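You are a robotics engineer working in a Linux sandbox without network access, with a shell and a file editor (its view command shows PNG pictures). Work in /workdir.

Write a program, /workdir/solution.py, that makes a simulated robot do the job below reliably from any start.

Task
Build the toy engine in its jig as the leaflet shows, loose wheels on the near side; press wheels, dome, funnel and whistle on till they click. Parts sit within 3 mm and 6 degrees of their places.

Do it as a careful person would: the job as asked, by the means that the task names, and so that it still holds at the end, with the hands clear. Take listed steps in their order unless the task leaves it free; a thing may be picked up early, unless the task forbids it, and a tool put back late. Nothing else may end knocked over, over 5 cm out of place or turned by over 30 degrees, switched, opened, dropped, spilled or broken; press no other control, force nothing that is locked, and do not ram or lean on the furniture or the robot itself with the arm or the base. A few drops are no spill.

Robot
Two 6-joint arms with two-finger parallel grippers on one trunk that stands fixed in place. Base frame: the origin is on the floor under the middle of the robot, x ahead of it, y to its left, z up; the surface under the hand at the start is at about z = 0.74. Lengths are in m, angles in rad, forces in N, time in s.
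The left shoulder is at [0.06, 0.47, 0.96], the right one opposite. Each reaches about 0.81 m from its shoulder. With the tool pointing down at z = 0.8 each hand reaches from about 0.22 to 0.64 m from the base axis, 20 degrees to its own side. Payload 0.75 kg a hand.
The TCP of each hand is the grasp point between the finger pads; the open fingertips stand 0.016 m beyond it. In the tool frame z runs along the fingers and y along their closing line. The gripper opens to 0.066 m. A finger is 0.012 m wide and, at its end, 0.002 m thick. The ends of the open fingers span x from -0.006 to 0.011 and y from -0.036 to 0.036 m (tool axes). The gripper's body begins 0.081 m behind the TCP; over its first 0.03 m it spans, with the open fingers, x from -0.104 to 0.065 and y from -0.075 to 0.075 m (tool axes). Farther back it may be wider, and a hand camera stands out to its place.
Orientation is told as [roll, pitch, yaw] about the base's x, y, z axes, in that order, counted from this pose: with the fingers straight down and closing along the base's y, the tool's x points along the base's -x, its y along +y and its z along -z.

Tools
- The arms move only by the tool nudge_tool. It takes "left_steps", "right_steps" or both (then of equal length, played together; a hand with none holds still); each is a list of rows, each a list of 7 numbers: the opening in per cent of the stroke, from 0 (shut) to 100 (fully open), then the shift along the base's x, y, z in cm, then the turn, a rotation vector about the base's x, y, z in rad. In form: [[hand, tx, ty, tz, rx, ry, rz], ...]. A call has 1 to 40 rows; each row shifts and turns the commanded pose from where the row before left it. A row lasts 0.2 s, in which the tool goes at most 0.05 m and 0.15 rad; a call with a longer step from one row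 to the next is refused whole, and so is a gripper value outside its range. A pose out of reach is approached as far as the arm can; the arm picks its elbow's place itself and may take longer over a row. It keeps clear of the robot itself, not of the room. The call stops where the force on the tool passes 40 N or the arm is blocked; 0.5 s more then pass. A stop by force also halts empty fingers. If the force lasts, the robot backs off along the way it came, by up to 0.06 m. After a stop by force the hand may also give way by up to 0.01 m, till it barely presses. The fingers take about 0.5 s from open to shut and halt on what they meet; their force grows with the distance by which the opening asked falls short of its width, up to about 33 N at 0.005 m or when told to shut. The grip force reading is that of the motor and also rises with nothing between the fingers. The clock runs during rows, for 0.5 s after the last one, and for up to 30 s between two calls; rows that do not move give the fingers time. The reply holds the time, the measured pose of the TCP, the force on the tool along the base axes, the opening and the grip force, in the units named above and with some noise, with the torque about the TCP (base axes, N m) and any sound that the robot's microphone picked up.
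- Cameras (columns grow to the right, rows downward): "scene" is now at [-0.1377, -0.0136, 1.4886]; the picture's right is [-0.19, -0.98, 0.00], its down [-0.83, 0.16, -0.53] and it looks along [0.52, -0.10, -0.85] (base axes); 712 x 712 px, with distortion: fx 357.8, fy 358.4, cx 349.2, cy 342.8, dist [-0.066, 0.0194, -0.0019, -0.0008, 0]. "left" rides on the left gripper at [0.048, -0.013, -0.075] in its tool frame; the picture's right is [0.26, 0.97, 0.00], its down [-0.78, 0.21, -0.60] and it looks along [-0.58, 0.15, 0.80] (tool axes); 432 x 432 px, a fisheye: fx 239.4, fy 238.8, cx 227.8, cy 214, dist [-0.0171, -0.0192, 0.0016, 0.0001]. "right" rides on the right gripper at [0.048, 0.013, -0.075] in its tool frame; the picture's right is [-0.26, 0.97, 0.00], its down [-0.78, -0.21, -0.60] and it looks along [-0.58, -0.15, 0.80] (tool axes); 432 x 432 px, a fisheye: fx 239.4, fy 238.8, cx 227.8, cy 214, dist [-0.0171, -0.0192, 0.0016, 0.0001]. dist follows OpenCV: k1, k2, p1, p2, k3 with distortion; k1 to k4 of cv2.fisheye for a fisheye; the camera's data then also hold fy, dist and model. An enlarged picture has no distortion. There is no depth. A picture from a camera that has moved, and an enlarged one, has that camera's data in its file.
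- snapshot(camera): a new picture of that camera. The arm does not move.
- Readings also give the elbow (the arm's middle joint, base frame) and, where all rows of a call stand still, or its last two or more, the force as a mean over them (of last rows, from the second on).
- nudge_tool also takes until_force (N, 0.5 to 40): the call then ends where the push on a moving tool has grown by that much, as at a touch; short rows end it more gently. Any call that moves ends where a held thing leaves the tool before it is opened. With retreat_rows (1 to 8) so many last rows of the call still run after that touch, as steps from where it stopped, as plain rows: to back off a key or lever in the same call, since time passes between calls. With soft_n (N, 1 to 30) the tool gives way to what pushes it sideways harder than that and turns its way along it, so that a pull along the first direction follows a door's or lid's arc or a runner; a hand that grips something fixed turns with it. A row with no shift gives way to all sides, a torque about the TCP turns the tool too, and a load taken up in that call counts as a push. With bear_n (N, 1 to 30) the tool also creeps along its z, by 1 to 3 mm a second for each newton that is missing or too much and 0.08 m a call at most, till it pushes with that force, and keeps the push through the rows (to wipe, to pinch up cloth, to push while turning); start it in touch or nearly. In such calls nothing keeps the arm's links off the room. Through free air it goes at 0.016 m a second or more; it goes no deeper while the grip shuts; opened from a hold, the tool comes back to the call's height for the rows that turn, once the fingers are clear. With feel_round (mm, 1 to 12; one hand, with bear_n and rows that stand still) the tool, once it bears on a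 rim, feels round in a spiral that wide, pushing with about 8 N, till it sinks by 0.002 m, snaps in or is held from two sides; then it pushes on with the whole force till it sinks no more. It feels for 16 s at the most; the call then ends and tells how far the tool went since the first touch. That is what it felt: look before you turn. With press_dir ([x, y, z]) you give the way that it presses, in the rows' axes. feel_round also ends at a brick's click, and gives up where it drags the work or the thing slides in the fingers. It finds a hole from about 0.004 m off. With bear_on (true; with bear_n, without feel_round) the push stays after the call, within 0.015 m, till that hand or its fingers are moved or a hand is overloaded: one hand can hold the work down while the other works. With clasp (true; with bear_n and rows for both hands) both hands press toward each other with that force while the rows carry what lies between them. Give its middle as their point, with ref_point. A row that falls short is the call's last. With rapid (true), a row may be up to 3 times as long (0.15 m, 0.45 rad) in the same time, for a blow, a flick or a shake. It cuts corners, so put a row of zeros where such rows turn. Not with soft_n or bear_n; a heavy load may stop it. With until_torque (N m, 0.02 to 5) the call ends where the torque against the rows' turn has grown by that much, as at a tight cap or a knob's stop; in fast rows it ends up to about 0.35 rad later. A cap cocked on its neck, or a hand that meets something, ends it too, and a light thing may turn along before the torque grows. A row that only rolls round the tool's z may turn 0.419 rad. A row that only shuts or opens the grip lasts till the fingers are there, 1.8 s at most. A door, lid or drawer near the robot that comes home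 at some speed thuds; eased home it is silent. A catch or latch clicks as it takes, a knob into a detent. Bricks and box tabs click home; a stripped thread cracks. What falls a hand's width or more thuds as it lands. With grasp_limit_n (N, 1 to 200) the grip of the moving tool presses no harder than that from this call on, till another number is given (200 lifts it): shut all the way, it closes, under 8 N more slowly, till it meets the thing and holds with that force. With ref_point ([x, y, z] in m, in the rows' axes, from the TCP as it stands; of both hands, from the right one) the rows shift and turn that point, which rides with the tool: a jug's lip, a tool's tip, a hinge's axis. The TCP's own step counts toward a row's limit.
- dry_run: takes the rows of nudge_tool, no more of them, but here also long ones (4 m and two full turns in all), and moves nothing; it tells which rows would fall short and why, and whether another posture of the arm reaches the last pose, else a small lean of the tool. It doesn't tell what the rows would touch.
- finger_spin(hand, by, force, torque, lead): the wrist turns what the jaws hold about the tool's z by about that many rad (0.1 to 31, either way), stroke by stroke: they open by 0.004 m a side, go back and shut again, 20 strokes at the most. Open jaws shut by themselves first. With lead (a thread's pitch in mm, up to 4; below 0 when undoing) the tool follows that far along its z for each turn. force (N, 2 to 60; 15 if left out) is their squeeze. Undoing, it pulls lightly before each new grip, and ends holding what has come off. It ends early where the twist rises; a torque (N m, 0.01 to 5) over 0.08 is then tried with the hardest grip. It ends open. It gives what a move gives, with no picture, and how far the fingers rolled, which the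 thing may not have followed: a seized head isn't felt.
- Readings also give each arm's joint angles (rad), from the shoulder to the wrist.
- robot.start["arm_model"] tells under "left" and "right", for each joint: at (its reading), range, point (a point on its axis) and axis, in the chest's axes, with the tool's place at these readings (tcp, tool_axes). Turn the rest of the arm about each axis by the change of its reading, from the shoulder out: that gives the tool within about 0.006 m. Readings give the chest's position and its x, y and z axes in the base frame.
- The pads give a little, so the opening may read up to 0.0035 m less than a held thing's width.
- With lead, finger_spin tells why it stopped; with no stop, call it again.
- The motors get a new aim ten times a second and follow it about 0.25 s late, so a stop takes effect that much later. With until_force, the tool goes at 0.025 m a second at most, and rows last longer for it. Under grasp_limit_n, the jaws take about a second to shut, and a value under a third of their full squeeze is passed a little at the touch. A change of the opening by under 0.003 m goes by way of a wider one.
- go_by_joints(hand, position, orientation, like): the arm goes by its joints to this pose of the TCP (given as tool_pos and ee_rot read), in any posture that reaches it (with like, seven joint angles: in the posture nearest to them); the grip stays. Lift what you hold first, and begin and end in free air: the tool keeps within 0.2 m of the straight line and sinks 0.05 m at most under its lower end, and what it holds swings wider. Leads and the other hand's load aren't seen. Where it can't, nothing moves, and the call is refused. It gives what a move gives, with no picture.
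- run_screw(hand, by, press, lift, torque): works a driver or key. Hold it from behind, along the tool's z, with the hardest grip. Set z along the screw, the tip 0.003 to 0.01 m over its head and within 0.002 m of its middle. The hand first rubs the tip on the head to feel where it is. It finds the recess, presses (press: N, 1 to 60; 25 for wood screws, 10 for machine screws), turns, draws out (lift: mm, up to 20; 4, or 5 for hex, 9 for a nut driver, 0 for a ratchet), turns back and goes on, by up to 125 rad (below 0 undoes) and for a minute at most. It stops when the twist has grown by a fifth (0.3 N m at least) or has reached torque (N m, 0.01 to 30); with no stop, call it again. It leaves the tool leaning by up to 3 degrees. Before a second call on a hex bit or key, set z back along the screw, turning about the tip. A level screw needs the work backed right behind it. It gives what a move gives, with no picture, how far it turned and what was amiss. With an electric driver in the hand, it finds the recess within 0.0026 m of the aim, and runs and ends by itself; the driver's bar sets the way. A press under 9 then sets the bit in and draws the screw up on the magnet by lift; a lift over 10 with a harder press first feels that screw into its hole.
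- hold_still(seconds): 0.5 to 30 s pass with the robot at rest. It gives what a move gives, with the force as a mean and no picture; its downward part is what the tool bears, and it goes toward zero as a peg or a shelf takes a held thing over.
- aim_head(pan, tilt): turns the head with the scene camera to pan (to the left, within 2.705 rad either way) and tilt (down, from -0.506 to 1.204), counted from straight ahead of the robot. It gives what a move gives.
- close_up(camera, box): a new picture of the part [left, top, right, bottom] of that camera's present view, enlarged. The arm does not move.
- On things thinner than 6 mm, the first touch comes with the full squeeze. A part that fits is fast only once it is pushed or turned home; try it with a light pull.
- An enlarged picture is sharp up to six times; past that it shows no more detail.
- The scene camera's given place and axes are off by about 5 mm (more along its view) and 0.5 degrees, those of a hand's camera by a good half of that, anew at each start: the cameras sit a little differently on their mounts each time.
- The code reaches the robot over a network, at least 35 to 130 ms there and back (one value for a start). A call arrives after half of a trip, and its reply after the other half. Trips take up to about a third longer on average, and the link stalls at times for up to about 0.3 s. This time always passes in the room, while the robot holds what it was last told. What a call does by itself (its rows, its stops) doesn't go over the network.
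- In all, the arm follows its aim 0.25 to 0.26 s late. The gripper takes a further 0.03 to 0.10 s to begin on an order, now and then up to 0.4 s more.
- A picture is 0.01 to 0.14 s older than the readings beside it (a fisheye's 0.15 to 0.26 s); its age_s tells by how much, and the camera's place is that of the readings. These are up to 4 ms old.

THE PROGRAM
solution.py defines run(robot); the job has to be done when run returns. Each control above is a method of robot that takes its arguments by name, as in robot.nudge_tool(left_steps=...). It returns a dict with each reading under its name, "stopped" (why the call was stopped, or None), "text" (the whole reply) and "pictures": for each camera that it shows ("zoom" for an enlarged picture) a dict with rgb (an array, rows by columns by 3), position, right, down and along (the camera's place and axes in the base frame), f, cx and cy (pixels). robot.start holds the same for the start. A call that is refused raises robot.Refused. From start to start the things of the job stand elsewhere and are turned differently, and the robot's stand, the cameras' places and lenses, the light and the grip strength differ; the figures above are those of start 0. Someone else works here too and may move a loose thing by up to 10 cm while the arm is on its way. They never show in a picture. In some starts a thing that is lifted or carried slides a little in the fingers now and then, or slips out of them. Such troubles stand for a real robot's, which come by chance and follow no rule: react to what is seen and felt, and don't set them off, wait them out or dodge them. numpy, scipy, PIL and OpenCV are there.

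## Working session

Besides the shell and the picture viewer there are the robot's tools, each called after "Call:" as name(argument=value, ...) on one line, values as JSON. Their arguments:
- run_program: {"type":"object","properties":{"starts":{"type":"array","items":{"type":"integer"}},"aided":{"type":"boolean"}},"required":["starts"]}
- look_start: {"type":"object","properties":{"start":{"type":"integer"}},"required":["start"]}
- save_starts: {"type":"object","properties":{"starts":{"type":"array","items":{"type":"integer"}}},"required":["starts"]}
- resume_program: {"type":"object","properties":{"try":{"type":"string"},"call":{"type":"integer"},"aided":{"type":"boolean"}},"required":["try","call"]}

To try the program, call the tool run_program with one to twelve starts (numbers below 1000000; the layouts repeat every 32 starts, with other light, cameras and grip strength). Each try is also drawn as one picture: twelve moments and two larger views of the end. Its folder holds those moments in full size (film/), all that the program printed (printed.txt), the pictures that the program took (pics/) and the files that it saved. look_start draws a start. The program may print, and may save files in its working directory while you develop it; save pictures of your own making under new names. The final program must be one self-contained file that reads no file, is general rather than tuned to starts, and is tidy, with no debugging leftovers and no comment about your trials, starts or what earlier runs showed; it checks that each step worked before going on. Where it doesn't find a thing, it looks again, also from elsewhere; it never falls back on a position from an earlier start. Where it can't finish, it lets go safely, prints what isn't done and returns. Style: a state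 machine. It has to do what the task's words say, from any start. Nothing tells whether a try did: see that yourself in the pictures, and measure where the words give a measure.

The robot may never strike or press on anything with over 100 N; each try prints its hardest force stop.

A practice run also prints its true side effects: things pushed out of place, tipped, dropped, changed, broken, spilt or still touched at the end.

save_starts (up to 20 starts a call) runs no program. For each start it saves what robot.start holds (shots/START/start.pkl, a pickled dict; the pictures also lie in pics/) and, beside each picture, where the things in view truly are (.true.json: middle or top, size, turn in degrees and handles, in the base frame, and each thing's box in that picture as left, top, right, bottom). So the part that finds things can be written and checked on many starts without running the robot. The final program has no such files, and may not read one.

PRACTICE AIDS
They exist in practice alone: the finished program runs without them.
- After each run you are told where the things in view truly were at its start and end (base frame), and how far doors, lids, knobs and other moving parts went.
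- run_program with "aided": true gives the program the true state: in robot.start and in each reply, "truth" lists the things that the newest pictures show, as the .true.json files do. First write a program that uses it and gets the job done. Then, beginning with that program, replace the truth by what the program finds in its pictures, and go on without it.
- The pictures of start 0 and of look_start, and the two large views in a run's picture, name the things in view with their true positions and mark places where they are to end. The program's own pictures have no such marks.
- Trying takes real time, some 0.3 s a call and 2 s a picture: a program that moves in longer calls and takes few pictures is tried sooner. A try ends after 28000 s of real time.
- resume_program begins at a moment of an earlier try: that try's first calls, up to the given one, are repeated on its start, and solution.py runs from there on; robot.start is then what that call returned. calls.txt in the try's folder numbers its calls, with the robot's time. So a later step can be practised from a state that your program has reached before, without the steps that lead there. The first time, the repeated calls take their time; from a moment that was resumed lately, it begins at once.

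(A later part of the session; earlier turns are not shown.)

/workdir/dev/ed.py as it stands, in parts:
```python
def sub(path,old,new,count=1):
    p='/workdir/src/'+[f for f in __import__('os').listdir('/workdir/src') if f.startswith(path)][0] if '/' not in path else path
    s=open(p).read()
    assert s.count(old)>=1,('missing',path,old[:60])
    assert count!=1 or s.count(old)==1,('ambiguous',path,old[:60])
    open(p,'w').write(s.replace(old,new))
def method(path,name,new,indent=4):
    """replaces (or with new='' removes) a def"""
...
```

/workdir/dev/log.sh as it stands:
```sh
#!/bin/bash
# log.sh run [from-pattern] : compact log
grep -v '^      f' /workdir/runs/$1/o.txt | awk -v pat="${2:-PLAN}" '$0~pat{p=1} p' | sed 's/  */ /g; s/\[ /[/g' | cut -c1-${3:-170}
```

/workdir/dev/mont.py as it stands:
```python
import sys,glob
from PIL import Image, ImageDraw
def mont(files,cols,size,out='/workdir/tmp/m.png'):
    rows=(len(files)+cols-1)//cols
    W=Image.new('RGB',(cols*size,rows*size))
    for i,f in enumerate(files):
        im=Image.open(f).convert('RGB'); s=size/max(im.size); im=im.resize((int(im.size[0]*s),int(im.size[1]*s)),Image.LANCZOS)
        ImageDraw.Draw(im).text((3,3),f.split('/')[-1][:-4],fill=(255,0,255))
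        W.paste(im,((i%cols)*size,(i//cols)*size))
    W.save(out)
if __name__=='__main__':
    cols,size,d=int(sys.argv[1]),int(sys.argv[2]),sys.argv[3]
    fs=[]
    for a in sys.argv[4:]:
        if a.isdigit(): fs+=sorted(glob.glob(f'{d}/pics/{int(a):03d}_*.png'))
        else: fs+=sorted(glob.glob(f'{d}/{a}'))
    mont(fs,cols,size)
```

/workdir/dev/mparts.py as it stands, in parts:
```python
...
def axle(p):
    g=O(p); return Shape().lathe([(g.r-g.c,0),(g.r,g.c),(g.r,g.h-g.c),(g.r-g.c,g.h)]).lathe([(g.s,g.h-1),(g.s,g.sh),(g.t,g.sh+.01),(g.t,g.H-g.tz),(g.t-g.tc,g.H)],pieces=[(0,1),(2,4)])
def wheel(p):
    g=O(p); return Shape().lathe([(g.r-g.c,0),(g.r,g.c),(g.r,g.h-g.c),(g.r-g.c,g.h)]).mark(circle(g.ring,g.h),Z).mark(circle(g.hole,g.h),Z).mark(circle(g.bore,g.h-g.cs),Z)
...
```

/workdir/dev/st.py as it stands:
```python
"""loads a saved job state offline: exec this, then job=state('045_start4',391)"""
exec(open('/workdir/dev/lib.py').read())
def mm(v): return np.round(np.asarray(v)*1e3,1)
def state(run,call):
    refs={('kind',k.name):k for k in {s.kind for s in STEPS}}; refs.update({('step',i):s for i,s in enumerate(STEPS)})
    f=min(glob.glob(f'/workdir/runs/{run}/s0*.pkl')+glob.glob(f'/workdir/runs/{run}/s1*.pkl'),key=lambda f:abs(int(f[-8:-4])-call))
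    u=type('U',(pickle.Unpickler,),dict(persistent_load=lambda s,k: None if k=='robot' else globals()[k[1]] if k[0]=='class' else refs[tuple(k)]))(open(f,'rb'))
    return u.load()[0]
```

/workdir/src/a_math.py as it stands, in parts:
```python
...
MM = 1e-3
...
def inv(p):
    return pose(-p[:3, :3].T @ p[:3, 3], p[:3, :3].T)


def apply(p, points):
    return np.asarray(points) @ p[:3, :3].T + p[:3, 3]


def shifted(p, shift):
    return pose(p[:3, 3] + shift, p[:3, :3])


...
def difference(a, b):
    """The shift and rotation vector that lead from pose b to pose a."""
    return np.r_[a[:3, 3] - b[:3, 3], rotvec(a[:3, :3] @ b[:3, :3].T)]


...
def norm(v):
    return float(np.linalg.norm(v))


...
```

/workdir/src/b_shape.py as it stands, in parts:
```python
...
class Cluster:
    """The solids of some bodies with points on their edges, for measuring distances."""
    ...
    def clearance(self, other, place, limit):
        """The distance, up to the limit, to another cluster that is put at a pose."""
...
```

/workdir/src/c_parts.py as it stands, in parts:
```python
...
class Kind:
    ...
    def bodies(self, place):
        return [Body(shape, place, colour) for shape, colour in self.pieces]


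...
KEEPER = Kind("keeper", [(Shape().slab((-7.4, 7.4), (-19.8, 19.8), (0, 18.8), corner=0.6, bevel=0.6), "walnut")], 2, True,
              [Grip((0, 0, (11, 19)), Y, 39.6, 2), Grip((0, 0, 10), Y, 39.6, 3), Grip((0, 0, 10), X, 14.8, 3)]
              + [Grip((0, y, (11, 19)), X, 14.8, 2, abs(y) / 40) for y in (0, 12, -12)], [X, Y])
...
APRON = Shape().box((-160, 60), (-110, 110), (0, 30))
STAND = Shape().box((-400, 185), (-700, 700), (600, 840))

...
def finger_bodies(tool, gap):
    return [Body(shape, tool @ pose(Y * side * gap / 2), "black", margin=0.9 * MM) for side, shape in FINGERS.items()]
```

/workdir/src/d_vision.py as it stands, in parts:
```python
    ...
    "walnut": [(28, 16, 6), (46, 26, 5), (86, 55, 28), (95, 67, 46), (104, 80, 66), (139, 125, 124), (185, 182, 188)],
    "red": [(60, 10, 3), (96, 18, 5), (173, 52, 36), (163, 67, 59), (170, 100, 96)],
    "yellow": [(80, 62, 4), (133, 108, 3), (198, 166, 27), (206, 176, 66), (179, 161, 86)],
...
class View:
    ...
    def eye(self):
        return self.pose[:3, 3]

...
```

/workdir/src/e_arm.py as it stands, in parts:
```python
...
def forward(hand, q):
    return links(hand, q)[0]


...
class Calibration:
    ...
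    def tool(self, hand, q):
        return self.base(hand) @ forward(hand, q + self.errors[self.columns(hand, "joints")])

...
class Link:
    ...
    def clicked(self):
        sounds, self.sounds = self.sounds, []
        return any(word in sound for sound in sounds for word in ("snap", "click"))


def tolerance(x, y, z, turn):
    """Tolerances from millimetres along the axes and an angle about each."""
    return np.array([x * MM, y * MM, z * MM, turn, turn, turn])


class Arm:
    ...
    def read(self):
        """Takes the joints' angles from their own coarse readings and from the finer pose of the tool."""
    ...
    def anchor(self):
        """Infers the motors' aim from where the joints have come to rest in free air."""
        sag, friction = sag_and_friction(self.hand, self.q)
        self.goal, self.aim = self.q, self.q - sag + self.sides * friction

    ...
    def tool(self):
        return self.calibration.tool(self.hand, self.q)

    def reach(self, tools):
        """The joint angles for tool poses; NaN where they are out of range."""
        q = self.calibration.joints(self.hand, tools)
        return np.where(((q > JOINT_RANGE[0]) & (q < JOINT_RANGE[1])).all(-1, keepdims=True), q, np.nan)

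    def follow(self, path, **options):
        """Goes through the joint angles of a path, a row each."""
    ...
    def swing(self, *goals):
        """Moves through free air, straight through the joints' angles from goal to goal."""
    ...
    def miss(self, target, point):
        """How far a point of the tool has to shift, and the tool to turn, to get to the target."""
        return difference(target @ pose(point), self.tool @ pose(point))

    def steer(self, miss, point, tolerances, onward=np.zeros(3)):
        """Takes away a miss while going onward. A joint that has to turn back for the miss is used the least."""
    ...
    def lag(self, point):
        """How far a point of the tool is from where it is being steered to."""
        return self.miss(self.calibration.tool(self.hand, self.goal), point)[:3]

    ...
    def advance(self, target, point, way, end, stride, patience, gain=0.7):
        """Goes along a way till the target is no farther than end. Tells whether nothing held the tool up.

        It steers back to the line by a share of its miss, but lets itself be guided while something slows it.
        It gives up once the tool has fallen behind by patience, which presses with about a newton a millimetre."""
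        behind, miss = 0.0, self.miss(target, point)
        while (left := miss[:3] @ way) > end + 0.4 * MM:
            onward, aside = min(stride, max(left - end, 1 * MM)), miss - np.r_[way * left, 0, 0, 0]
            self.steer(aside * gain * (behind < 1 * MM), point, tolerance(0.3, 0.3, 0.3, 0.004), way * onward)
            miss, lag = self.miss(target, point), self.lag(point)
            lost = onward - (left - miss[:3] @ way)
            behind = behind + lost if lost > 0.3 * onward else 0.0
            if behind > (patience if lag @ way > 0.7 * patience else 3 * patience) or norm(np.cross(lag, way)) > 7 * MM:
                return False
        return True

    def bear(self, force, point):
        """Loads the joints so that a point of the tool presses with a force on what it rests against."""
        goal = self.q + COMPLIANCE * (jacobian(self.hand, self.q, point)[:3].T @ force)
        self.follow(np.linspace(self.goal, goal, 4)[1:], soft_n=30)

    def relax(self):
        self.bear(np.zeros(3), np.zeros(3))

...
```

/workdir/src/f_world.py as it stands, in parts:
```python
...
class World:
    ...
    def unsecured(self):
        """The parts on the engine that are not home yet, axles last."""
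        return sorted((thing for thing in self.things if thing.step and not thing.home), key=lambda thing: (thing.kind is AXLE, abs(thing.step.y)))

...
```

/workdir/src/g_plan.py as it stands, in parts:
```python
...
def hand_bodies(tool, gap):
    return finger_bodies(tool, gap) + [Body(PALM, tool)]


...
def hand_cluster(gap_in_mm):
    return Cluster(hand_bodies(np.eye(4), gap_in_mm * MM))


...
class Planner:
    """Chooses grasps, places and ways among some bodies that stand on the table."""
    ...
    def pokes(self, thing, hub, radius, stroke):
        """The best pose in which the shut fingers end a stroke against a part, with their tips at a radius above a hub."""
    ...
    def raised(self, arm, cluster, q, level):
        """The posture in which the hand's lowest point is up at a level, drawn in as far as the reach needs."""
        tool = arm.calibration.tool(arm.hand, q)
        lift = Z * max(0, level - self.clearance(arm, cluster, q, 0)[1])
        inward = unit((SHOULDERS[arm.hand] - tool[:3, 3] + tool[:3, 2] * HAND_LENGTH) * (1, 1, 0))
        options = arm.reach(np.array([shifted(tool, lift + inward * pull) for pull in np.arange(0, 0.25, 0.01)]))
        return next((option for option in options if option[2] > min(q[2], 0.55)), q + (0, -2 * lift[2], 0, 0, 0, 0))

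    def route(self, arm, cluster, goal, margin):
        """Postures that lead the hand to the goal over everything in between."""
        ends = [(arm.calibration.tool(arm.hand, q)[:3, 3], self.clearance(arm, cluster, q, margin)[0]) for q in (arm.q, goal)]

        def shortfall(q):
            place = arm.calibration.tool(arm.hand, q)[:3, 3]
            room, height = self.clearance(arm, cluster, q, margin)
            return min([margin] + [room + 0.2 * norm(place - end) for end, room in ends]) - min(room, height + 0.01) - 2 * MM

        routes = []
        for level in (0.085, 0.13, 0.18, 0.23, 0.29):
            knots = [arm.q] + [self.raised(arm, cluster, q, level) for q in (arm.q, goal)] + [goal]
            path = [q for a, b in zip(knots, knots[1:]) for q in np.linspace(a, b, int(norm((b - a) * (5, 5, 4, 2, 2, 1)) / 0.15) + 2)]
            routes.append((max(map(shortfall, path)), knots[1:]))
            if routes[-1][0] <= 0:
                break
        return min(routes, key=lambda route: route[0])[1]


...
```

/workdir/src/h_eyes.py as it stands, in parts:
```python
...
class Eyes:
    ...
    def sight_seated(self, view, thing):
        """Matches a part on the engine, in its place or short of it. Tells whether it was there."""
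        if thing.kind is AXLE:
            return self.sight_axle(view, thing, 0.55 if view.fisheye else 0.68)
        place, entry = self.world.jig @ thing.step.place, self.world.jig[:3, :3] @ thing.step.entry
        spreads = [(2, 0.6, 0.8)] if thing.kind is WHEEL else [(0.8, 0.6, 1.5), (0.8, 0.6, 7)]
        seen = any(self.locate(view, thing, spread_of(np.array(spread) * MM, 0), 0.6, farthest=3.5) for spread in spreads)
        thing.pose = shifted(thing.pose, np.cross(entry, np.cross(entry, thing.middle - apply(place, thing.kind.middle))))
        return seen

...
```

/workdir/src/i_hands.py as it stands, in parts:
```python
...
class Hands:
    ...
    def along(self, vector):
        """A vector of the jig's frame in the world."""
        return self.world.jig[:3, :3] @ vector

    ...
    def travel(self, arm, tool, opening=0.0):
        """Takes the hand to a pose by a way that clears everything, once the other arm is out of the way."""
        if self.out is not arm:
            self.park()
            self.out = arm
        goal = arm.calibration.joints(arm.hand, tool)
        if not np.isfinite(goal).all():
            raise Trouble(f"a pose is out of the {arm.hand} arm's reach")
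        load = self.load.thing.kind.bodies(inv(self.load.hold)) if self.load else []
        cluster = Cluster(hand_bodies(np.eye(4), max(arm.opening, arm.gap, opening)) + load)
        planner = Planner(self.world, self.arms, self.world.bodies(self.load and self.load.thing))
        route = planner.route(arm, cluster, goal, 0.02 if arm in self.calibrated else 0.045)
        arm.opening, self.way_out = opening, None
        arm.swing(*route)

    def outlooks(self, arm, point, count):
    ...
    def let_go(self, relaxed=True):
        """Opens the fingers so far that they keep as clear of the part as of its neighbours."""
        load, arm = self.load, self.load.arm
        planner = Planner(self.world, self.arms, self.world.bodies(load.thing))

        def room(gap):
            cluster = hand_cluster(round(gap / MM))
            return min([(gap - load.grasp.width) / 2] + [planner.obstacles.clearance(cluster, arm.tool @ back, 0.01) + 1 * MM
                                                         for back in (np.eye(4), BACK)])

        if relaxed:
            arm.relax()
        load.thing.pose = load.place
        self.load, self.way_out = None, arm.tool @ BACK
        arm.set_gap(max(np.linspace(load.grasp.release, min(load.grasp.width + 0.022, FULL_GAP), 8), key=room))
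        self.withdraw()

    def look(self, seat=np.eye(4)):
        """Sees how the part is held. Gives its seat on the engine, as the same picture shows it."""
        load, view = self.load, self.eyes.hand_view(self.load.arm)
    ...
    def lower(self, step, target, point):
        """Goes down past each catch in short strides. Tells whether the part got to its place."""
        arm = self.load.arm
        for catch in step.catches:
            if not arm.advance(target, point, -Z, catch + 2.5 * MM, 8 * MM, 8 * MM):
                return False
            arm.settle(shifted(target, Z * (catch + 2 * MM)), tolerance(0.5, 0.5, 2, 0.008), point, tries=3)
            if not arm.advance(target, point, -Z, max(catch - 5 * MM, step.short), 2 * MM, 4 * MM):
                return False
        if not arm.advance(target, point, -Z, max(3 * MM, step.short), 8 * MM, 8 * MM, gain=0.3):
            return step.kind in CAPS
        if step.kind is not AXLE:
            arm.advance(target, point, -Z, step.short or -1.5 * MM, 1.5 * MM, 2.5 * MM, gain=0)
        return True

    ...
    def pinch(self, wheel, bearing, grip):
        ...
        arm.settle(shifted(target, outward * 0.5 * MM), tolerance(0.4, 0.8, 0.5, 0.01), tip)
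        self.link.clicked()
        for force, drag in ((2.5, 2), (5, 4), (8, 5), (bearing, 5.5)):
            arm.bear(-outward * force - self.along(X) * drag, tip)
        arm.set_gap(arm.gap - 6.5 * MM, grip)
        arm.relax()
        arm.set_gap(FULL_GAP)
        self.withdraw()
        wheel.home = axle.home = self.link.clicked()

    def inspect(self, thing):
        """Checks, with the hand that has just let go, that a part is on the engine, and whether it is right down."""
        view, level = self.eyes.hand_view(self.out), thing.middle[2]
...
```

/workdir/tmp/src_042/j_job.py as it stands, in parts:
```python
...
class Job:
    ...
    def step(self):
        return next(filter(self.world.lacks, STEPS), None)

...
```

```bash
cd /workdir; dev/log.sh 047_start15 'PLAN s187' 150| awk '/PLAN s274/{exit}1' | grep -v -E 'engine v|settle' | tail -48 | head -40; echo ......; dev/log.sh 047_start15 'PLAN s320' 150| awk '/TROUBLE/{exit}1' | grep -v -E 'engine v' | tail -36
```

```text
 356 adv True n 5 end 42.0 miss [1. 1.3 -41.3 0.5 1.5 3.9] lag [-1.4 -0.4 -0.5]
 358 AX #218 79/1/87 78/0/89 81/23/90 ['fit', 'lower', 'advance']
 359 AX #219 79/1/87 78/0/89 82/16/90 ['fit', 'lower', 'advance']
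 360 AX #220 79/1/87 78/0/89 82/13/90 ['fit', 'lower', 'advance']
 360 adv True n 4 end 13.5 miss [-1. -0.5 -13.2 2.6 -0.2 -2.5] lag [-0.2 1.7 -1.5]
 364 AX #224 79/1/87 78/0/89 81/12/91 ['fit', 'lower', 'advance']
 364 AX #225 79/1/87 78/0/89 80/11/91 ['fit', 'lower', 'advance']
 365 AX #226 79/1/87 78/0/89 80/10/91 ['fit', 'lower', 'advance']
 366 AX #227 79/1/87 78/1/88 81/10/91 ['fit', 'lower', 'advance']
 367 AX #228 79/1/86 79/1/88 81/10/91 ['fit', 'lower', 'advance']
 367 adv False n 5 end 6.0 miss [-0.3 2.5 -10.1 8.5 8.4 3. ] lag [0.1 -1.4 6.6]
 370 AX #230 79/1/86 79/1/88 - ['fit', 'fit', 'glide']
 371 held v50 0.76 0.76 0.77 n 287 True [-0.3 -0.1 -0.4 0.5 -2.4 0.5] gap 6.4
 379 adv True n 6 end 42.0 miss [-0. 0.2 -40.8 -2.4 2.2 1.6] lag [-0.3 0.5 0.4]
 381 AX #244 79/1/86 79/1/88 80/23/91 ['fit', 'lower', 'advance']
 382 AX #245 79/1/86 79/1/88 81/14/91 ['fit', 'lower', 'advance']
 383 AX #246 79/1/86 79/1/88 80/11/91 ['fit', 'lower', 'advance']
 383 adv True n 4 end 13.5 miss [1.1 -1. -10.9 -7.3 -6. 2.7] lag [-2.1 1.7 -3.5]
 386 AX #250 79/1/86 79/1/88 81/11/91 ['fit', 'lower', 'advance']
 387 AX #251 79/1/86 79/1/88 81/8/91 ['fit', 'lower', 'advance']
 388 AX #252 79/1/86 79/1/88 82/7/91 ['fit', 'lower', 'advance']
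 389 AX #253 79/1/86 79/1/88 82/5/91 ['fit', 'lower', 'advance']
 389 adv True n 5 end 6.0 miss [-0.1 0.2 -4.9 2.8 0.6 0.5] lag [-0.8 0.9 -0.9]
 390 AX #254 79/1/86 79/1/88 82/3/91 ['fit', 'lower', 'advance']
 391 AX #255 79/1/86 79/1/87 82/3/91 ['fit', 'lower', 'advance']
 391 AX #256 79/1/86 79/1/87 82/2/91 ['fit', 'lower', 'advance']
 391 adv True n 3 end 3.0 miss [-0.3 0.1 -2.9 4.4 2.1 -1.1] lag [-0.6 0.8 1. ]
 392 AX #257 79/2/86 79/1/87 82/0/90 ['rest_axle', 'rest_axle', 'glide']
 393 AX #258 79/2/86 79/1/87 81/0/90 ['rest_axle', 'rest_axle', 'advance']
 394 AX #259 79/2/86 79/1/87 80/0/90 ['rest_axle', 'rest_axle', 'advance']
 394 adv True n 2 end 0.4 miss [-0.5 -0. 0.2 -1.5 0.1 -0.3] lag [0.9 0.2 -1.2]
 395 AX #260 79/2/85 79/1/87 80/0/90 ['rest_axle', 'rest_axle', 'advance']
 396 AX #261 79/2/85 79/1/87 79/0/90 ['rest_axle', 'rest_axle', 'advance']
 396 adv False n 2 end -2.5 miss [-0.2 0.1 -0.1 2.1 -1. -5.4] lag [2.9 0.1 -1. ]
 396 RELEASE l 5 [0.2 -0.3 1.1] lag [-2.9 -0.1 1. ] 79/2/85 79/1/87 79/0/90
 397 AX #262 79/2/85 79/1/87 - ['fit', 'let_go', 'set_gap']
 397 gap 22.3 -> 22.5
 398 INSPECT call 263 real 393
 398 TRUE the axle at -52 mm [(array([-3., 52., 1.]), 87, -93.0)]
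 399 axle v51 0.36/121 False tip [-34. -52. 33.] tilt 0.0
......
 467 PLAN s320 [the wheel at +0 mm] wheel at [295. 386.] left lean 36>54 w 44.0 cost 0.6+2.1 FIT 1s
 467 PICK call 320 real 487
 480 locate wheel v67 0.97/58 True [-0.8 0.3 3. 0. 0. 0. ]
 482 locate wheel v68 1.00/72 True [0.1 -0.1 0.3 0. 0. 0. ]
 483 settle n 0 [-0.9 -0. -0.3 3.6 5.3 -1.3]
 484 settle n 1 [0.2 -0.7 -0.1 1.7 -3.1 -1.3]
 485 gap 0.0 -> 41.4
 487 FIT call 331 real 499
 496 held v69 0.96 n 46 True [-0.1 0.1 0.7 0.2 5.9 0.9] gap 41.4
 496 axle v70 0.71/446 True tip [-33. 0.1 35.9] tilt 3.9
 501 settle n 4 [0. -0.2 -0.4 1.6 4.3 -7.4]
 502 bore v72 0.69/109 True tip in wheel [-0.2 -0.7 -10.1] in jig [-32.8 0.2 36.3]
 505 bore v74 0.75/124 True tip in wheel [-0.4 -1.4 -5.9] in jig [-32.5 0.2 36.2]
 507 bore v76 0.63/142 True tip in wheel [0.4 0.1 -3.7] in jig [-32.4 0.3 35.8]
 510 bore v78 0.38/147 False tip in wheel [0.5 1.5 -1.6] in jig [-32.4 0.3 35.8]
 512 bore v80 0.53/122 True tip in wheel [1.4 -0.4 -2.2] in jig [-32.2 0.1 36.2]
 515 AX #361 80/2/85 79/1/87 79/1/88 ['fit', 'thread']
 515 bore v82 0.62/120 True tip in wheel [1. -1. -2.1] in jig [-31.9 0.6 36.2]
 517 bore v84 0.54/129 True tip in wheel [0.8 -0.8 -2. ] in jig [-31.7 0.7 36.4]
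 519 AX #368 80/2/84 85/2/83 79/1/88 ['fit', 'thread']
 520 AX #369 80/2/84 86/2/83 79/1/88 ['fit', 'thread']
 520 AX #370 80/2/84 - 79/1/88 ['fit', 'thread']
 521 AX #371 80/2/84 - 79/1/87 ['fit', 'thread']
 524 gap 66.0 -> 65.8
 525 INSPECT call 374 real 551
 525 TRUE the wheel at +0 mm [(array([-51., -11., -27.]), 180, -37.0)]
 526 locate wheel v85 0.04/46 False [0. 0. 0. 0. 0. 0.]
```

```bash
cd /workdir; grep -n -E '^ *58[0-3]|call 58[0-3]' runs/047_start11/calls.txt | cut -c1-300; sed -n 583,586p runs/047_start11/calls.txt | cut -c1-300; ls runs/047_start11/film; cat > tmp/s2.py <<'E'
exec(open('/workdir/dev/st.py').read())
job=state('047_start11',582); a=job.arms[0]; w=job.world
print(a.q, mm(apply(inv(w.jig),a.tool[:3,3])), a.tool[:3,:3], job.link.readings['left_force'])
pl=Planner(w,job.arms,w.bodies()); print(pl.clearance(a,hand_cluster(0),a.q,.05))
job=state('047_start11',581); a=job.arms[0]; w=job.world; th=w.unsecured()[0]; print(mm(apply(inv(w.jig),th.middle)))
th.pose=w.jig@th.step.place
ch=Planner(w,job.arms,w.bodies(th)).pokes(th,apply(th.pose,Z*th.kind.height),0,-Z*.008); print(ch.arm.hand,ch.cost,mm(apply(inv(w.jig),ch.tool[:3,3])),ch.tool[:3,:3])
goal=a.reach(shifted(ch.tool,Z*.033)); print(goal)
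pl=Planner(w,job.arms,w.bodies()); r=pl.route(a,hand_cluster(66),goal,.02); print(np.array(r))
E
python3 tmp/s2.py; dev/log.sh 047_start2 'PLAN' 150| grep -E 'PLAN|TROUBLE|RELEASE|TRUE|PINCH|review|survey|INSPECT| axle v|locate wheel|bore' | tail -32
```

```text
580:580 751.0 s close_up
581:581 751.1 s close_up
582:582 763.8 s nudge_tool
583:583 771.8 s nudge_tool
583 771.8 s nudge_tool
584 771.9 s snapshot
585 772.0 s close_up
586 772.3 s close_up
00_0s.png
01_29s.png
02_76s.png
03_101s.png
04_150s.png
05_194s.png
06_283s.png
07_354s.png
08_487s.png
09_603s.png
10_750s.png
11_795s.png
[-0.92  0.43  1.68  0.89  0.78  1.54] [ 29.1  85.3 160.3] [[ 0.76  0.1   0.64]
 [ 0.09 -1.    0.04]
 [ 0.64  0.02 -0.77]] [0.5, -1.0, -0.8]
(np.float64(0.011510986675667991), np.float64(0.14737028904731664))
[ 0.  52.  46.9]
left 1.8029835373277197 [-11.9  52.   71.3] [[ 0.81 -0.    0.59]
 [-0.   -1.   -0.  ]
 [ 0.59 -0.   -0.81]]
[-1.01  0.53  1.7   0.89  0.72  1.51]
[[ 0.39 -0.52  1.86  0.03  1.79  0.38]
 [-1.01  0.45  1.68  0.81  0.79  1.62]
 [-1.01  0.53  1.7   0.89  0.72  1.51]]
 482 bore v79 0.73/191 True tip in wheel [-0.1 1.5 -1.8] in jig [-32.9 52.9 36.7]
 485 bore v81 0.79/139 True tip in wheel [0.2 -1.4 -1.5] in jig [-32.8 52.9 36.5]
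 487 bore v83 0.75/175 True tip in wheel [0.3 0.8 -1.6] in jig [-33. 53. 36.6]
 494 INSPECT call 323 real 493
 494 TRUE the wheel at +52 mm [(array([-3., -3., 0.]), 90, 90.0)]
 496 locate wheel v84 0.99/55 True [-1.1 -0.2 0. 0. 0. 0. ]
 496 PLAN s325 [the wheel at -52 mm] wheel at [627. 310.] left lean 36>55 w 44.0 cost 0.7+2.7 FIT 1s
 506 locate wheel v85 1.00/54 True [1.1 -1.5 0.6 0. 0. 0. ]
 508 locate wheel v86 1.00/71 True [-0.1 0.2 0.1 0. 0. 0. ]
 523 axle v88 0.15/414 False tip [-34.3 -52.1 34.4] tilt 2.0
 527 bore v90 0.22/135 False tip in wheel [0.1 -0.7 -8.6] in jig [-34.3 -52.1 34.4]
 530 bore v92 0.14/205 False tip in wheel [-0.1 0.7 -4.9] in jig [-34.3 -52.1 34.4]
 532 bore v94 0.18/201 False tip in wheel [-0.2 0.5 -3.7] in jig [-34.3 -52.1 34.4]
 534 bore v96 0.04/163 False tip in wheel [-0.4 1.5 -1.6] in jig [-34.3 -52.1 34.4]
 534 TROUBLE the axle at -52 mm does not show through the wheel
 554 locate wheel v98 1.00/67 True [0.5 -0.3 1.9 0. 0. 0. ]
 559 locate wheel v100 0.98/73 True [1.6 -0.4 -2.3 0. 0. 0. ]
 559 locate wheel v100 0.98/73 True [0. -0.1 -1.5 0. 0. 0. ]
 559 axle v100 0.43/179 False tip [-34.3 -52.1 34.4] tilt 2.0
 559 review: unsecured ['the wheel at +0 mm', 'the wheel at +52 mm', 'the axle at +0 mm', 'the axle at +52 mm']
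 559 survey missing ['axle', 'roof'] fallen []
 658 TROUBLE there is no way to fit the axle at -52 mm
 668 locate wheel v118 0.99/73 True [0. -0.4 -2.3 0. 0. 0. ]
 668 locate wheel v118 0.99/73 True [0. -0.1 -1.5 0. 0. 0. ]
 668 review: unsecured ['the wheel at +0 mm', 'the wheel at +52 mm', 'the axle at +0 mm', 'the axle at +52 mm']
 668 survey missing [] fallen [('roof', array([555., -365., 745.])), ('axle', array([458., -18., 754.]))]
 668 TROUBLE there is no way to fit the axle at -52 mm
 668 locate wheel v126 0.99/73 True [-0. -0.4 -2.3 0. 0. 0. ]
 668 locate wheel v126 0.98/73 True [-0.1 -0.1 -1.5 0. 0. 0. ]
 668 review: unsecured ['the wheel at +0 mm', 'the wheel at +52 mm', 'the axle at +0 mm', 'the axle at +52 mm']
 668 survey missing [] fallen [('roof', array([555., -365., 745.])), ('axle', array([458., -18., 754.]))]
 668 TROUBLE there is no way to fit the axle at -52 mm
```

```bash
cd /workdir; cat >> tmp/s2.py <<'E'
print('fine')
for gap in (66,0):
  job=state('047_start11',581); a=job.arms[0]; w=job.world; th=w.unsecured()[0]; th.pose=w.jig@th.step.place; pl=Planner(w,job.arms,w.bodies())
  print(a.opening,a.gap)
  kn=[a.q]+pl.route(a,hand_cluster(round(max(a.opening,a.gap)/MM)),goal,.02)
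  for q in np.r_[np.linspace(kn[1],kn[2],60)[-9:],np.linspace(kn[2],kn[3],4)]: print(mm(apply(inv(w.jig),a.calibration.tool('left',q)[:3,3])),mm(pl.clearance(a,hand_cluster(gap),q,.05)))
E
python3 tmp/s2.py | sed -n '/fine/,$p'; cat src/b_shape.py | sed -n '/^class Body/,$p'; python3 dev/mont.py 2 700 runs/047_start2 v088.jpg v100.jpg
```

```text
fine
0.05388571428571429 0.0538
[ 30.7 147.2 189.4] [ 50.  171.6]
[ 27.  135.1 183.9] [ 41.8 166.6]
[ 22.9 123.  178.4] [ 31.2 161.6]
[ 18.3 110.9 172.8] [ 22.8 156.5]
[ 13.3  98.9 167.1] [ 14.6 151.4]
[  7.7  87.  161.3] [ 21.6 146.1]
[  1.7  75.2 155.4] [ 23.  140.8]
[ -4.9  63.5 149.5] [ 12.9 135.5]
[-11.9  52.  143.5] [  2.2 130. ]
[-11.9  52.  143.5] [  2.2 130. ]
[-11.4  51.8 130.5] [  2.1 117.1]
[-11.4  51.8 117.5] [  2.2 104. ]
[-11.9  52.  104.3] [ 2.1 90.9]
0.05388571428571429 0.0538
[ 30.7 147.2 189.4] [ 50.  175.5]
[ 27.  135.1 183.9] [ 45.9 170.1]
[ 22.9 123.  178.4] [ 34.4 164.6]
[ 18.3 110.9 172.8] [ 23.5 159. ]
[ 13.3  98.9 167.1] [ 12.6 153.4]
[  7.7  87.  161.3] [  2.6 147.7]
[  1.7  75.2 155.4] [ -2.9 141.9]
[ -4.9  63.5 149.5] [  1. 136.]
[-11.9  52.  143.5] [ 10.9 130. ]
[-11.9  52.  143.5] [ 10.9 130. ]
[-11.4  51.8 130.5] [  7.1 117.1]
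[-11.4  51.8 117.5] [  6.8 104. ]
[-11.9  52.  104.3] [ 6.9 90.9]
class Body:
    """A shape at a pose. What shows within the margin about it is not relied on."""

    def __init__(self, shape, place, colour=None, margin=0.0):
        self.shape, self.pose, self.colour, self.margin = shape, place, colour, margin

    def hides(self, eye, points, skin=0.25 * MM):
        """Which of the points the body hides from the eye."""
        back = inv(self.pose)
        eye, points = apply(back, eye), apply(back, points)
        rays = points - eye
        directions, hidden = unit(rays), np.zeros(len(points), bool)
        for planes, corners in zip(self.shape.solids, self.shape.corners):
            centre = corners.mean(0)
            miss = np.linalg.norm(np.cross(directions, centre - eye), axis=1)
            near = np.flatnonzero(~hidden & (miss < np.linalg.norm(corners - centre, axis=1).max()))
            if len(near):
                height = planes[:, :3] @ eye + planes[:, 3] + skin
                slope = rays[near] @ planes[:, :3].T
                crossing = -height / np.where(np.abs(slope) < 1e-12, 1e-12, slope)
                enter = np.where(slope < 0, crossing, 0).max(1)
                leave = np.where(slope >= 0, crossing, 1).min(1)
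                hidden[near] = np.maximum(enter, 0) < np.minimum(leave, 1)
        return hidden


class Cluster:
    """The solids of some bodies with points on their edges, for measuring distances."""

    def __init__(self, bodies):
        self.planes = [planes @ inv(body.pose) for body in bodies for planes in body.shape.solids]
        self.clouds = [apply(body.pose, cloud) for body in bodies for cloud in body.shape.clouds]
        self.corners = np.concatenate([apply(body.pose, corners) for body in bodies for corners in body.shape.corners])
        self.centres = np.array([(cloud.min(0) + cloud.max(0)) / 2 for cloud in self.clouds])
        self.radii = np.array([np.linalg.norm(cloud - centre, axis=1).max() for cloud, centre in zip(self.clouds, self.centres)])

    def outside(self, solid, points):
        """How far each point lies outside one of the solids, at the least."""
        return (self.planes[solid][:, :3] @ points.T + self.planes[solid][:, 3:]).max(0)

    def distances(self, points):
        return np.min([self.outside(solid, points) for solid in range(len(self.planes))], axis=0)

    def clearance(self, other, place, limit):
        """The distance, up to the limit, to another cluster that is put at a pose."""
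        centres, back = apply(place, other.centres), inv(place)
        gaps = cdist(self.centres, centres) - self.radii[:, None] - other.radii
        for mine in np.flatnonzero(gaps.min(1) < limit):
            near = np.flatnonzero((gaps[mine] < limit) & (self.outside(mine, centres) - other.radii < limit))
            if len(near):
                own = apply(back, self.clouds[mine])
                limit = min([limit, self.outside(mine, apply(place, np.concatenate([other.clouds[k] for k in near]))).min()]
                            + [other.outside(k, own).min() for k in near])
        return limit
```

View /workdir/tmp/m.png

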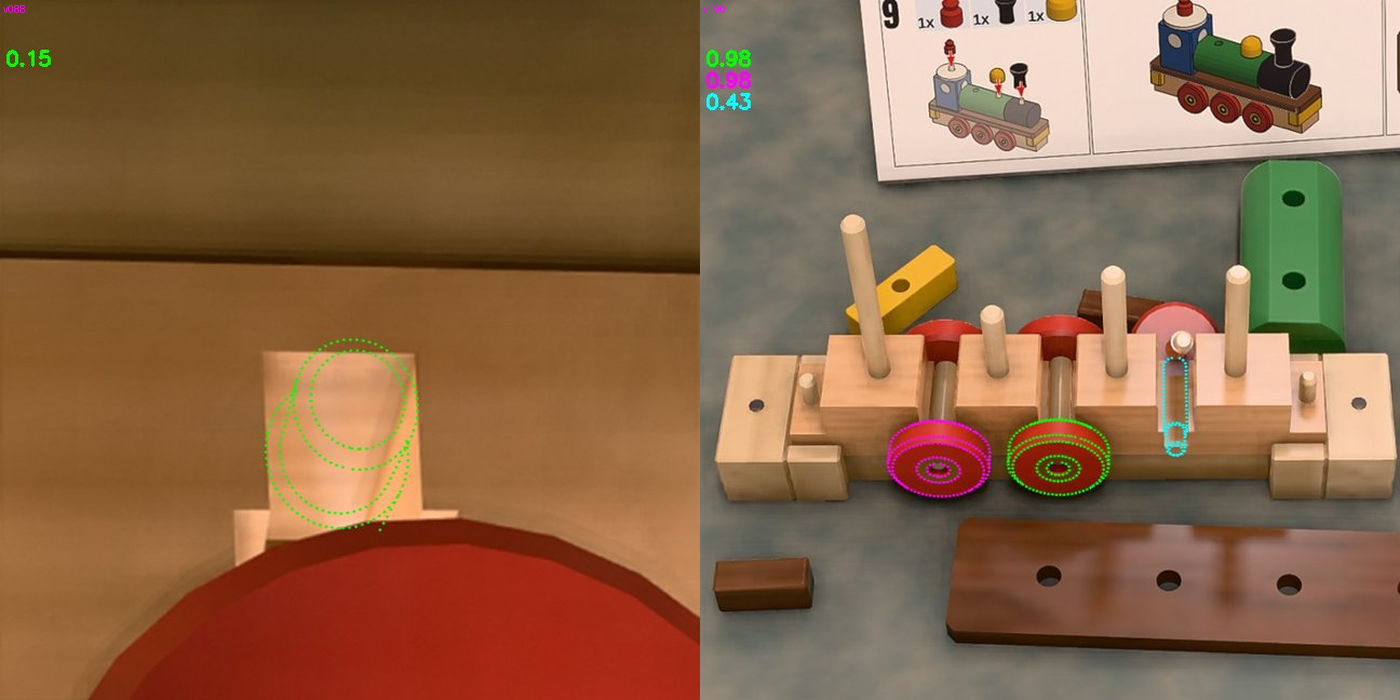

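```bash
cd /workdir; dev/log.sh 047_start2 'PLAN' 150| grep -E 'PLAN|TROUBLE|RELEASE| AX ' | awk '/RELEASE/{c++} c>=3' | head -40; cat dev/x3.py; for s in 0 4 5 11 13 15 2; do echo == $s; dev/log.sh 047_start$s PLAN 150 | grep -E 'RELEASE|TRUE the wheel|PINCH' | cut -c1-110; done
```

```text
 396 RELEASE l 5 [0.2 0.4 1.6] lag [-2.6 -0.7 -0.9] 29/1/87 29/1/87 28/1/89
 397 AX #234 29/1/87 29/1/87 28/0/88 ['fit', 'let_go', 'set_gap']
 400 PLAN s237 [the wheel at +0 mm] wheel at [333. 455.] left lean 36>55 w 44.0 cost 0.6+2.1 FIT 0s
 439 AX #269 29/1/87 30/1/87 28/0/88 ['fit', 'thread']
 440 AX #270 29/1/87 31/1/87 28/0/88 ['fit', 'thread']
 440 AX #271 29/1/87 31/0/89 28/0/88 ['fit', 'thread']
 441 AX #272 29/1/87 31/0/89 28/1/88 ['fit', 'thread']
 442 AX #273 29/1/87 31/0/90 28/1/88 ['thread', 'let_go', 'bear']
 446 PLAN s277 [the wheel at +52 mm] wheel at [361. 345.] left lean 36>54 w 44.0 cost 0.6+3.9 FIT 0s
 490 AX #319 29/0/89 31/0/90 28/1/88 ['fit', 'thread']
 491 AX #320 30/0/90 31/0/90 28/1/88 ['fit', 'thread']
 492 AX #321 29/0/91 31/0/90 28/1/88 ['thread', 'let_go', 'bear']
 494 AX #322 30/0/90 32/0/90 - ['thread', 'let_go', 'set_gap']
 496 PLAN s325 [the wheel at -52 mm] wheel at [627. 310.] left lean 36>55 w 44.0 cost 0.7+2.7 FIT 1s
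 534 TROUBLE the axle at -52 mm does not show through the wheel
 658 TROUBLE there is no way to fit the axle at -52 mm
 668 TROUBLE there is no way to fit the axle at -52 mm
 668 TROUBLE there is no way to fit the axle at -52 mm
def AXS():
    j=_J[0]; out=[]
    for y in SLOTS:
        p=apply(j.world.jig,(0,y*MM,.033)); t=[x for x in j.link.readings['truth'] if 'axle' in x['name'] and norm(np.array(x['centre'])-p)<.028 and x['tilt']>60]
        out+=['%d/%d/%d'%(round(x['centre'][0]*1e3)%100,round(x['centre'][2]*1e3)-773,x['tilt']) for x in t[:1]] or ['-']
    return ' '.join(out)
_ax=['']; _lc2=Link.call
def _call2(self,control,**a):
    r=_lc2(self,control,**a); j=_J[0]
    if j and j.world.jig is not None and j.world.next_step in STEPS[:7] and 'truth' in j.link.readings:
        s=AXS()
        if s!=_ax[0]: _ax[0]=s; P('AX #%d'%_calls[0],s,[f.name for f in traceback.extract_stack() if f.name in vars(Hands) or f.name in('advance','settle','glide','set_gap','bear')][-3:])
    return r
Link.call=_call2
_ra=Hands.rest_axle
def rest_axle(s,level):
    arm=s.load.arm; c=_calls[0]; _ra(s,level)
    P('RELEASE',arm.hand[0],_calls[0]-c,mm(apply(arm.tool,PADS)-apply(level,PADS)),'lag',mm(apply(arm.calibration.tool(arm.hand,arm.goal),PADS)-apply(arm.tool,PADS)),AXS())
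Hands.rest_axle=rest_axle
== 0
 253 RELEASE r 5 [-0.8 0.2 1.4] lag [-1.3 0.2 1.3] 78/1/90 - -
 381 RELEASE r 7 [-2.6 0.1 1.2] lag [-1.4 0.5 0.5] 79/1/88 78/0/90 -
 494 RELEASE r 5 [-0.3 0.2 0.8] lag [-1.8 1.8 2. ] 79/1/87 78/1/88 78/0/90
 553 TRUE the wheel at +0 mm [(array([-0., -4., 0.]), 90, -90.0)]
 608 TRUE the wheel at +52 mm [(array([-2., -4., 0.]), 90, -90.0)]
 707 TRUE the wheel at -52 mm [(array([2., -3., -1.]), 90, 90.0)]
 755 PINCH (12, 9) the wheel at +0 mm True [(2, 773, 90), (-26, 773, 90)]
 809 PINCH (12, 9) the wheel at -52 mm False [(1, 773, 90), (-27, 772, 90)]
 861 PINCH (18, 14) the wheel at -52 mm True [(2, 773, 90), (-25, 773, 90)]
 910 PINCH (12, 9) the wheel at +52 mm True [(1, 773, 90), (-26, 773, 90)]
== 4
 199 RELEASE r 8 [-1.2 -0.7 1.4] lag [-4.2 1.5 0.3] 28/1/89 - -
 262 RELEASE l 6 [1.1 0.1 2.4] lag [-5.1 -0.2 -0.5] 29/1/88 28/1/88 -
 358 RELEASE r 8 [-1.2 0.1 1.5] lag [-4.9 0.5 -0.9] 28/1/88 29/1/87 28/0/89
 404 TRUE the wheel at +0 mm [(array([-9., 2., 0.]), 90, -91.0)]
 465 TRUE the wheel at +52 mm [(array([-10., 2., -1.]), 91, -92.0)]
 532 TRUE the wheel at -52 mm [(array([-9., 1., 0.]), 91, 92.0)]
 580 PINCH (12, 9) the wheel at +0 mm True [(-7, 773, 90), (-34, 773, 90)]
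 630 PINCH (12, 9) the wheel at -52 mm False [(-6, 773, 90), (-36, 772, 90)]
 676 PINCH (18, 14) the wheel at -52 mm True [(-7, 773, 90), (-34, 773, 90)]
 723 PINCH (12, 9) the wheel at +52 mm True [(-7, 773, 90), (-35, 773, 90)]
== 5
 183 RELEASE l 5 [0.3 0.7 1.4] lag [-2.6 0.1 -0.6] 28/1/88 - -
 243 RELEASE l 6 [0.8 1. 2. ] lag [-4.6 -0.3 -0.6] 28/1/88 28/1/89 -
 298 RELEASE l 5 [0.4 0.2 1.9] lag [-2.2 0. -0.5] 29/1/87 29/1/86 28/1/89
 353 TRUE the wheel at +0 mm [(array([4., -13., 0.]), 90, 90.0)]
 398 TRUE the wheel at +52 mm [(array([3., -13., 0.]), 90, -88.0)]
 441 TRUE the wheel at -52 mm [(array([3., -13., -1.]), 90, -91.0)]
 491 PINCH (12, 9) the wheel at +0 mm True [(5, 773, 90), (-22, 773, 90)]
 552 PINCH (12, 9) the wheel at +52 mm True [(4, 773, 90), (-23, 773, 90)]
 613 PINCH (12, 9) the wheel at -52 mm True [(7, 773, 90), (-20, 773, 90)]
== 11
 182 RELEASE l 5 [0.2 1.5 2.4] lag [-2.7 -0.2 -1.1] 28/1/89 - -
 236 RELEASE l 7 [0.6 1.3 1.5] lag [-5.6 -1.8 0.4] 29/1/86 28/1/89 -
 289 RELEASE l 5 [0.2 1. 0.6] lag [-2.1 -1.1 2.8] 29/1/86 29/1/88 28/0/90
 336 TRUE the wheel at +0 mm [(array([-7., -1., -1.]), 90, -90.0)]
 383 TRUE the wheel at +52 mm [(array([-8., -3., -1.]), 90, -90.0)]
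 430 TRUE the wheel at -52 mm [(array([-8., -0., 0.]), 90, -92.0)]
 471 PINCH (12, 9) the wheel at +0 mm True [(-8, 773, 90), (-35, 773, 90)]
 529 PINCH (12, 9) the wheel at +52 mm True [(-5, 773, 90), (-33, 773, 90)]
 590 PINCH (12, 9) the wheel at -52 mm True [(-6, 773, 90), (-33, 773, 90)]
== 13
 185 RELEASE l 6 [0.8 0.7 1.4] lag [-3.4 -2. 0.9] 28/1/89 - -
 240 RELEASE l 5 [0.1 1. 0.5] lag [-2.5 -2.1 2.1] 29/1/88 28/0/90 -
 300 RELEASE l 6 [-1. 1.1 1.2] lag [-2.4 -1.8 -0.3] 29/1/86 28/1/88 28/0/90
 352 TRUE the wheel at +0 mm [(array([-5., 4., 0.]), 90, 90.0)]
 406 TRUE the wheel at +52 mm [(array([-6., 2., 0.]), 90, 91.0)]
 500 TRUE the wheel at -52 mm [(array([-4., 4., 0.]), 90, 89.0)]
 548 PINCH (12, 9) the wheel at +0 mm True [(-3, 773, 90), (-31, 773, 90)]
 593 PINCH (12, 9) the wheel at -52 mm True [(-4, 773, 90), (-31, 773, 90)]
 636 PINCH (12, 9) the wheel at +52 mm True [(-4, 773, 90), (-32, 773, 90)]
== 15
 253 RELEASE l 7 [-0.3 0.6 1.7] lag [-3.9 -1.4 -0.2] 78/1/89 - -
 312 RELEASE l 5 [0. 0.2 1. ] lag [-2.5 -0.7 1.1] 79/1/87 78/1/89 -
 396 RELEASE l 5 [0.2 -0.3 1.1] lag [-2.9 -0.1 1. ] 79/2/85 79/1/87 79/0/90
 462 RELEASE r 5 [-0.5 -0.5 0.9] lag [-1.9 0.4 1.3] 80/2/85 79/1/87 78/1/89
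 525 TRUE the wheel at +0 mm [(array([-51., -11., -27.]), 180, -37.0)]
 596 RELEASE r 6 [-0.4 -0.5 1.6] lag [-2.9 0.1 0.4] 80/2/84 78/1/89 79/1/87
 660 TRUE the wheel at +0 mm [(array([-5., -0., 0.]), 90, -90.0)]
 710 TRUE the wheel at +52 mm [(array([-3., -1., -1.]), 90, 90.0)]
 766 TRUE the wheel at -52 mm [(array([-5., -0., 0.]), 90, 91.0)]
 840 PINCH (12, 9) the wheel at +0 mm True [(-1, 773, 90), (-29, 773, 90)]
 884 PINCH (12, 9) the wheel at +52 mm False [(-3, 773, 90), (-32, 772, 90)]
 938 PINCH (18, 14) the wheel at +52 mm False [(-3, 773, 90), (-31, 773, 90)]
1001 PINCH (22, 16) the wheel at +52 mm True [(-2, 773, 90), (-29, 773, 90)]
1054 PINCH (12, 9) the wheel at -52 mm False [(-4, 773, 90), (-33, 772, 90)]
1103 PINCH (18, 14) the wheel at -52 mm True [(-2, 773, 90), (-29, 773, 90)]
== 2
 280 RELEASE l 6 [0.1 0.7 1.8] lag [-3.6 -0.3 -0.6] 28/1/89 - -
 335 RELEASE l 6 [1.2 0.7 2.4] lag [-4.2 -2. -0.6] 29/1/87 28/1/88 -
 396 RELEASE l 5 [0.2 0.4 1.6] lag [-2.6 -0.7 -0.9] 29/1/87 29/1/87 28/1/89
 445 TRUE the wheel at +0 mm [(array([-3., -3., -1.]), 90, 87.0)]
 494 TRUE the wheel at +52 mm [(array([-3., -3., 0.]), 90, 90.0)]
```

```bash
cd /workdir; cat dev/ed.py; cp -r src tmp/src_047; cat > tmp/e.py <<'E'
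import sys; sys.path.insert(0,'/workdir/dev')
from ed import *
sub('c','(-700, 700), (600, 840))','(-700, 700), (740, 840))')
sub('d','(163, 67, 59), (170, 100, 96)]','(163, 67, 59), (170, 100, 96), (168, 122, 124)]')
method('e','swing','''    def swing(self, goal):
        """Moves through free air, straight through the joints' angles, easing in and out."""
        self.anchor()
        path = np.linspace(self.q, goal, 17)
        poses = [forward(self.hand, q) for q in path]
        steps = np.array([difference(b, a) for a, b in zip(poses, poses[1:])])
        rows = np.r_[0, np.cumsum(np.linalg.norm(steps / np.repeat([0.032, 0.11], 3), axis=1))]
        marks = np.r_[0.4, np.arange(1.2, rows[-1] - 1.0, 1.0), rows[-1] - np.array([1.0, 0.4, 0.1, 0])]
        marks = np.unique(marks.clip(min(0.1, rows[-1]), rows[-1]))
        self.follow(np.stack([np.interp(marks, rows, column) for column in path.T], 1))
''')
sub('e','''        It steers back to the line by a share of its miss, but lets itself be guided while something slows it.
''','''        It steers back to the line by a share of its miss; while something slows the tool, just its goal is kept on the line.
''')
sub('e','''            onward, aside = min(stride, max(left - end, 1 * MM)), miss - np.r_[way * left, 0, 0, 0]
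            self.steer(aside * gain * (behind < 1 * MM), point, tolerance(0.3, 0.3, 0.3, 0.004), way * onward)
''','''            onward, aside = min(stride, max(left - end, 1 * MM)), miss if behind < 1 * MM else np.r_[miss[:3] - lag, 0, 0, 0]
            self.steer((aside - np.r_[way * (aside[:3] @ way), 0, 0, 0]) * gain, point, tolerance(0.3, 0.3, 0.3, 0.004), way * onward)
''')
sub('e','''        behind, miss = 0.0, self.miss(target, point)
''','''        behind, miss, lag = 0.0, self.miss(target, point), self.lag(point)
''')
sub('e','''    def relax(self):''','''    def rub(self, point, stroke):
        """Slides a point of the tool to and fro while it bears on a rim. Tells whether it has sunk in."""
        level = apply(self.tool, point)[2]
        self.bear(-Z * 3.5, point)
        for side in [1] * 3 + [-1] * 6 + [1] * 7:
            self.steer(np.zeros(6), point, tolerance(1, 1, 1, 0.01), stroke * side)
            if apply(self.tool, point)[2] < level - 1.3 * MM:
                self.relax()
                return True
        return False

    def relax(self):''')
sub('i','''        cluster = Cluster(hand_bodies(np.eye(4), max(arm.opening, arm.gap, opening)) + load)
''','''        cluster = Cluster(hand_bodies(np.eye(4), arm.gap) + (load or finger_bodies(np.eye(4), opening)))
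''')
sub('i','''        route = planner.route(arm, cluster, goal, 0.02 if arm in self.calibrated else 0.045)
        arm.opening, self.way_out = opening, None
        arm.swing(*route)
''','''        self.way_out = None
        for posture in planner.route(arm, cluster, goal, 0.02 if arm in self.calibrated else 0.045):
            if norm(posture - arm.goal) > 0.005:
                arm.swing(posture)
            arm.opening = opening
''')
sub('i','''            if not arm.advance(target, point, -Z, max(catch - 5 * MM, step.short), 2 * MM, 4 * MM):
                return False
''','''            past = functools.partial(arm.advance, target, point, -Z, max(catch - 5 * MM, step.short), 2 * MM, 4 * MM)
            if not (past() or step.kind is KEEPER and arm.rub(point, self.along(Y * 1 * MM)) and past(gain=0)):
                return False
''')
sub('i','''        wheel.home = axle.home = self.link.clicked()
''','''        wheel.home = axle.home = self.link.clicked()
        if wheel.home:
            wheel.pose = world.jig @ wheel.step.place
''')
method('g','route','''    def route(self, arm, cluster, goal, margin):
        """Postures that lead the hand up, over everything in between, and down to the goal."""
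        def shortfall(start, end, least):
            count = int(norm((end - start) * (5, 5, 4, 2, 2, 1)) / 0.12) + 2
            rooms = [self.clearance(arm, cluster, q, least) for q in np.linspace(start, end, count)]
            return least - min(min(room, height + 0.01) for room, height in rooms) - 2 * MM

        routes, narrow = [], [self.clearance(arm, cluster, q, margin)[0] for q in (arm.q, goal)]
        for level in (0.085, 0.13, 0.18, 0.23, 0.29):
            knots = [arm.q] + [self.raised(arm, cluster, q, level) for q in (arm.q, goal)] + [goal]
            routes.append((sum(max(0, shortfall(*leg)) for leg in zip(knots, knots[1:], (narrow[0], margin, narrow[1]))), knots[1:]))
            if routes[-1][0] == 0:
                break
        return min(routes, key=lambda route: route[0])[1]
''')
sub('h','''[(0.8, 0.6, 1.5), (0.8, 0.6, 7)]''','''[(1.3, 0.8, 1.5), (1.3, 0.8, 7)]''')
E
python3 tmp/e.py; ls runs/047_start2/pics | grep png | head -14 | tr '\n' ' '; python3 dev/mont.py 3 560 runs/047_start2 6 9 12; grep -E 'search|survey' runs/047_start2/o.txt | head -20 | cut -c1-150; grep -l SLID runs/*/o.txt
```

```text
def sub(path,old,new,count=1):
    p='/workdir/src/'+[f for f in __import__('os').listdir('/workdir/src') if f.startswith(path)][0] if '/' not in path else path
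    s=open(p).read()
    assert s.count(old)>=1,('missing',path,old[:60])
    assert count!=1 or s.count(old)==1,('ambiguous',path,old[:60])
    open(p,'w').write(s.replace(old,new))
def method(path,name,new,indent=4):
    """replaces (or with new='' removes) a def"""
    import re,os
    p='/workdir/src/'+[f for f in os.listdir('/workdir/src') if f.startswith(path)][0]
    s=open(p).read(); pad=' '*indent
    m=list(re.finditer(r'^%sdef %s\(.*\n(?:(?:%s .*)?\n)*'%(pad,name,pad),s,flags=re.M)); assert len(m)==1,(name,len(m)); m=m[0]
    tail='\n'*(len(m.group())-len(m.group().rstrip('\n')))
    open(p,'w').write(s[:m.start()]+(new.strip('\n')+tail if new else '')+s[m.end():])
000_left.png 000_right.png 000_scene.png 004_scene.png 005_zoom.png 006_scene.png 007_zoom.png 008_zoom.png 009_zoom.png 010_zoom.png 011_zoom.png 012_zoom.png 016_right.png 020_right.png    8   survey missing ['roof'] fallen []
 139   search v24 []
 145   search v25 []
 158   search v26 []
 170   search v27 []
 182   search v28 []
 187   search v29 []
 191   search v30 []
 205   search v31 []
 218   search v32 []
 222   search v33 []
 559   survey missing ['axle', 'roof'] fallen []
 572   search v107 []
 578   search v108 []
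 591   search v109 []
 602   search v110 []
 615   search v111 [('axle', array([458., -18., 754.]))]
 620   search v112 []
 625   search v113 []
 639   search v114 []
runs/042_start15/o.txt
runs/044_start13/o.txt
runs/044_start15/o.txt
runs/044_start4/o.txt
runs/044_start5/o.txt
runs/044_start9/o.txt
runs/045_start15/o.txt
runs/045_start4/o.txt
runs/046_start0/o.txt
runs/046_start15/o.txt
runs/047_start0/o.txt
runs/047_start15/o.txt
runs/047_start4/o.txt
```

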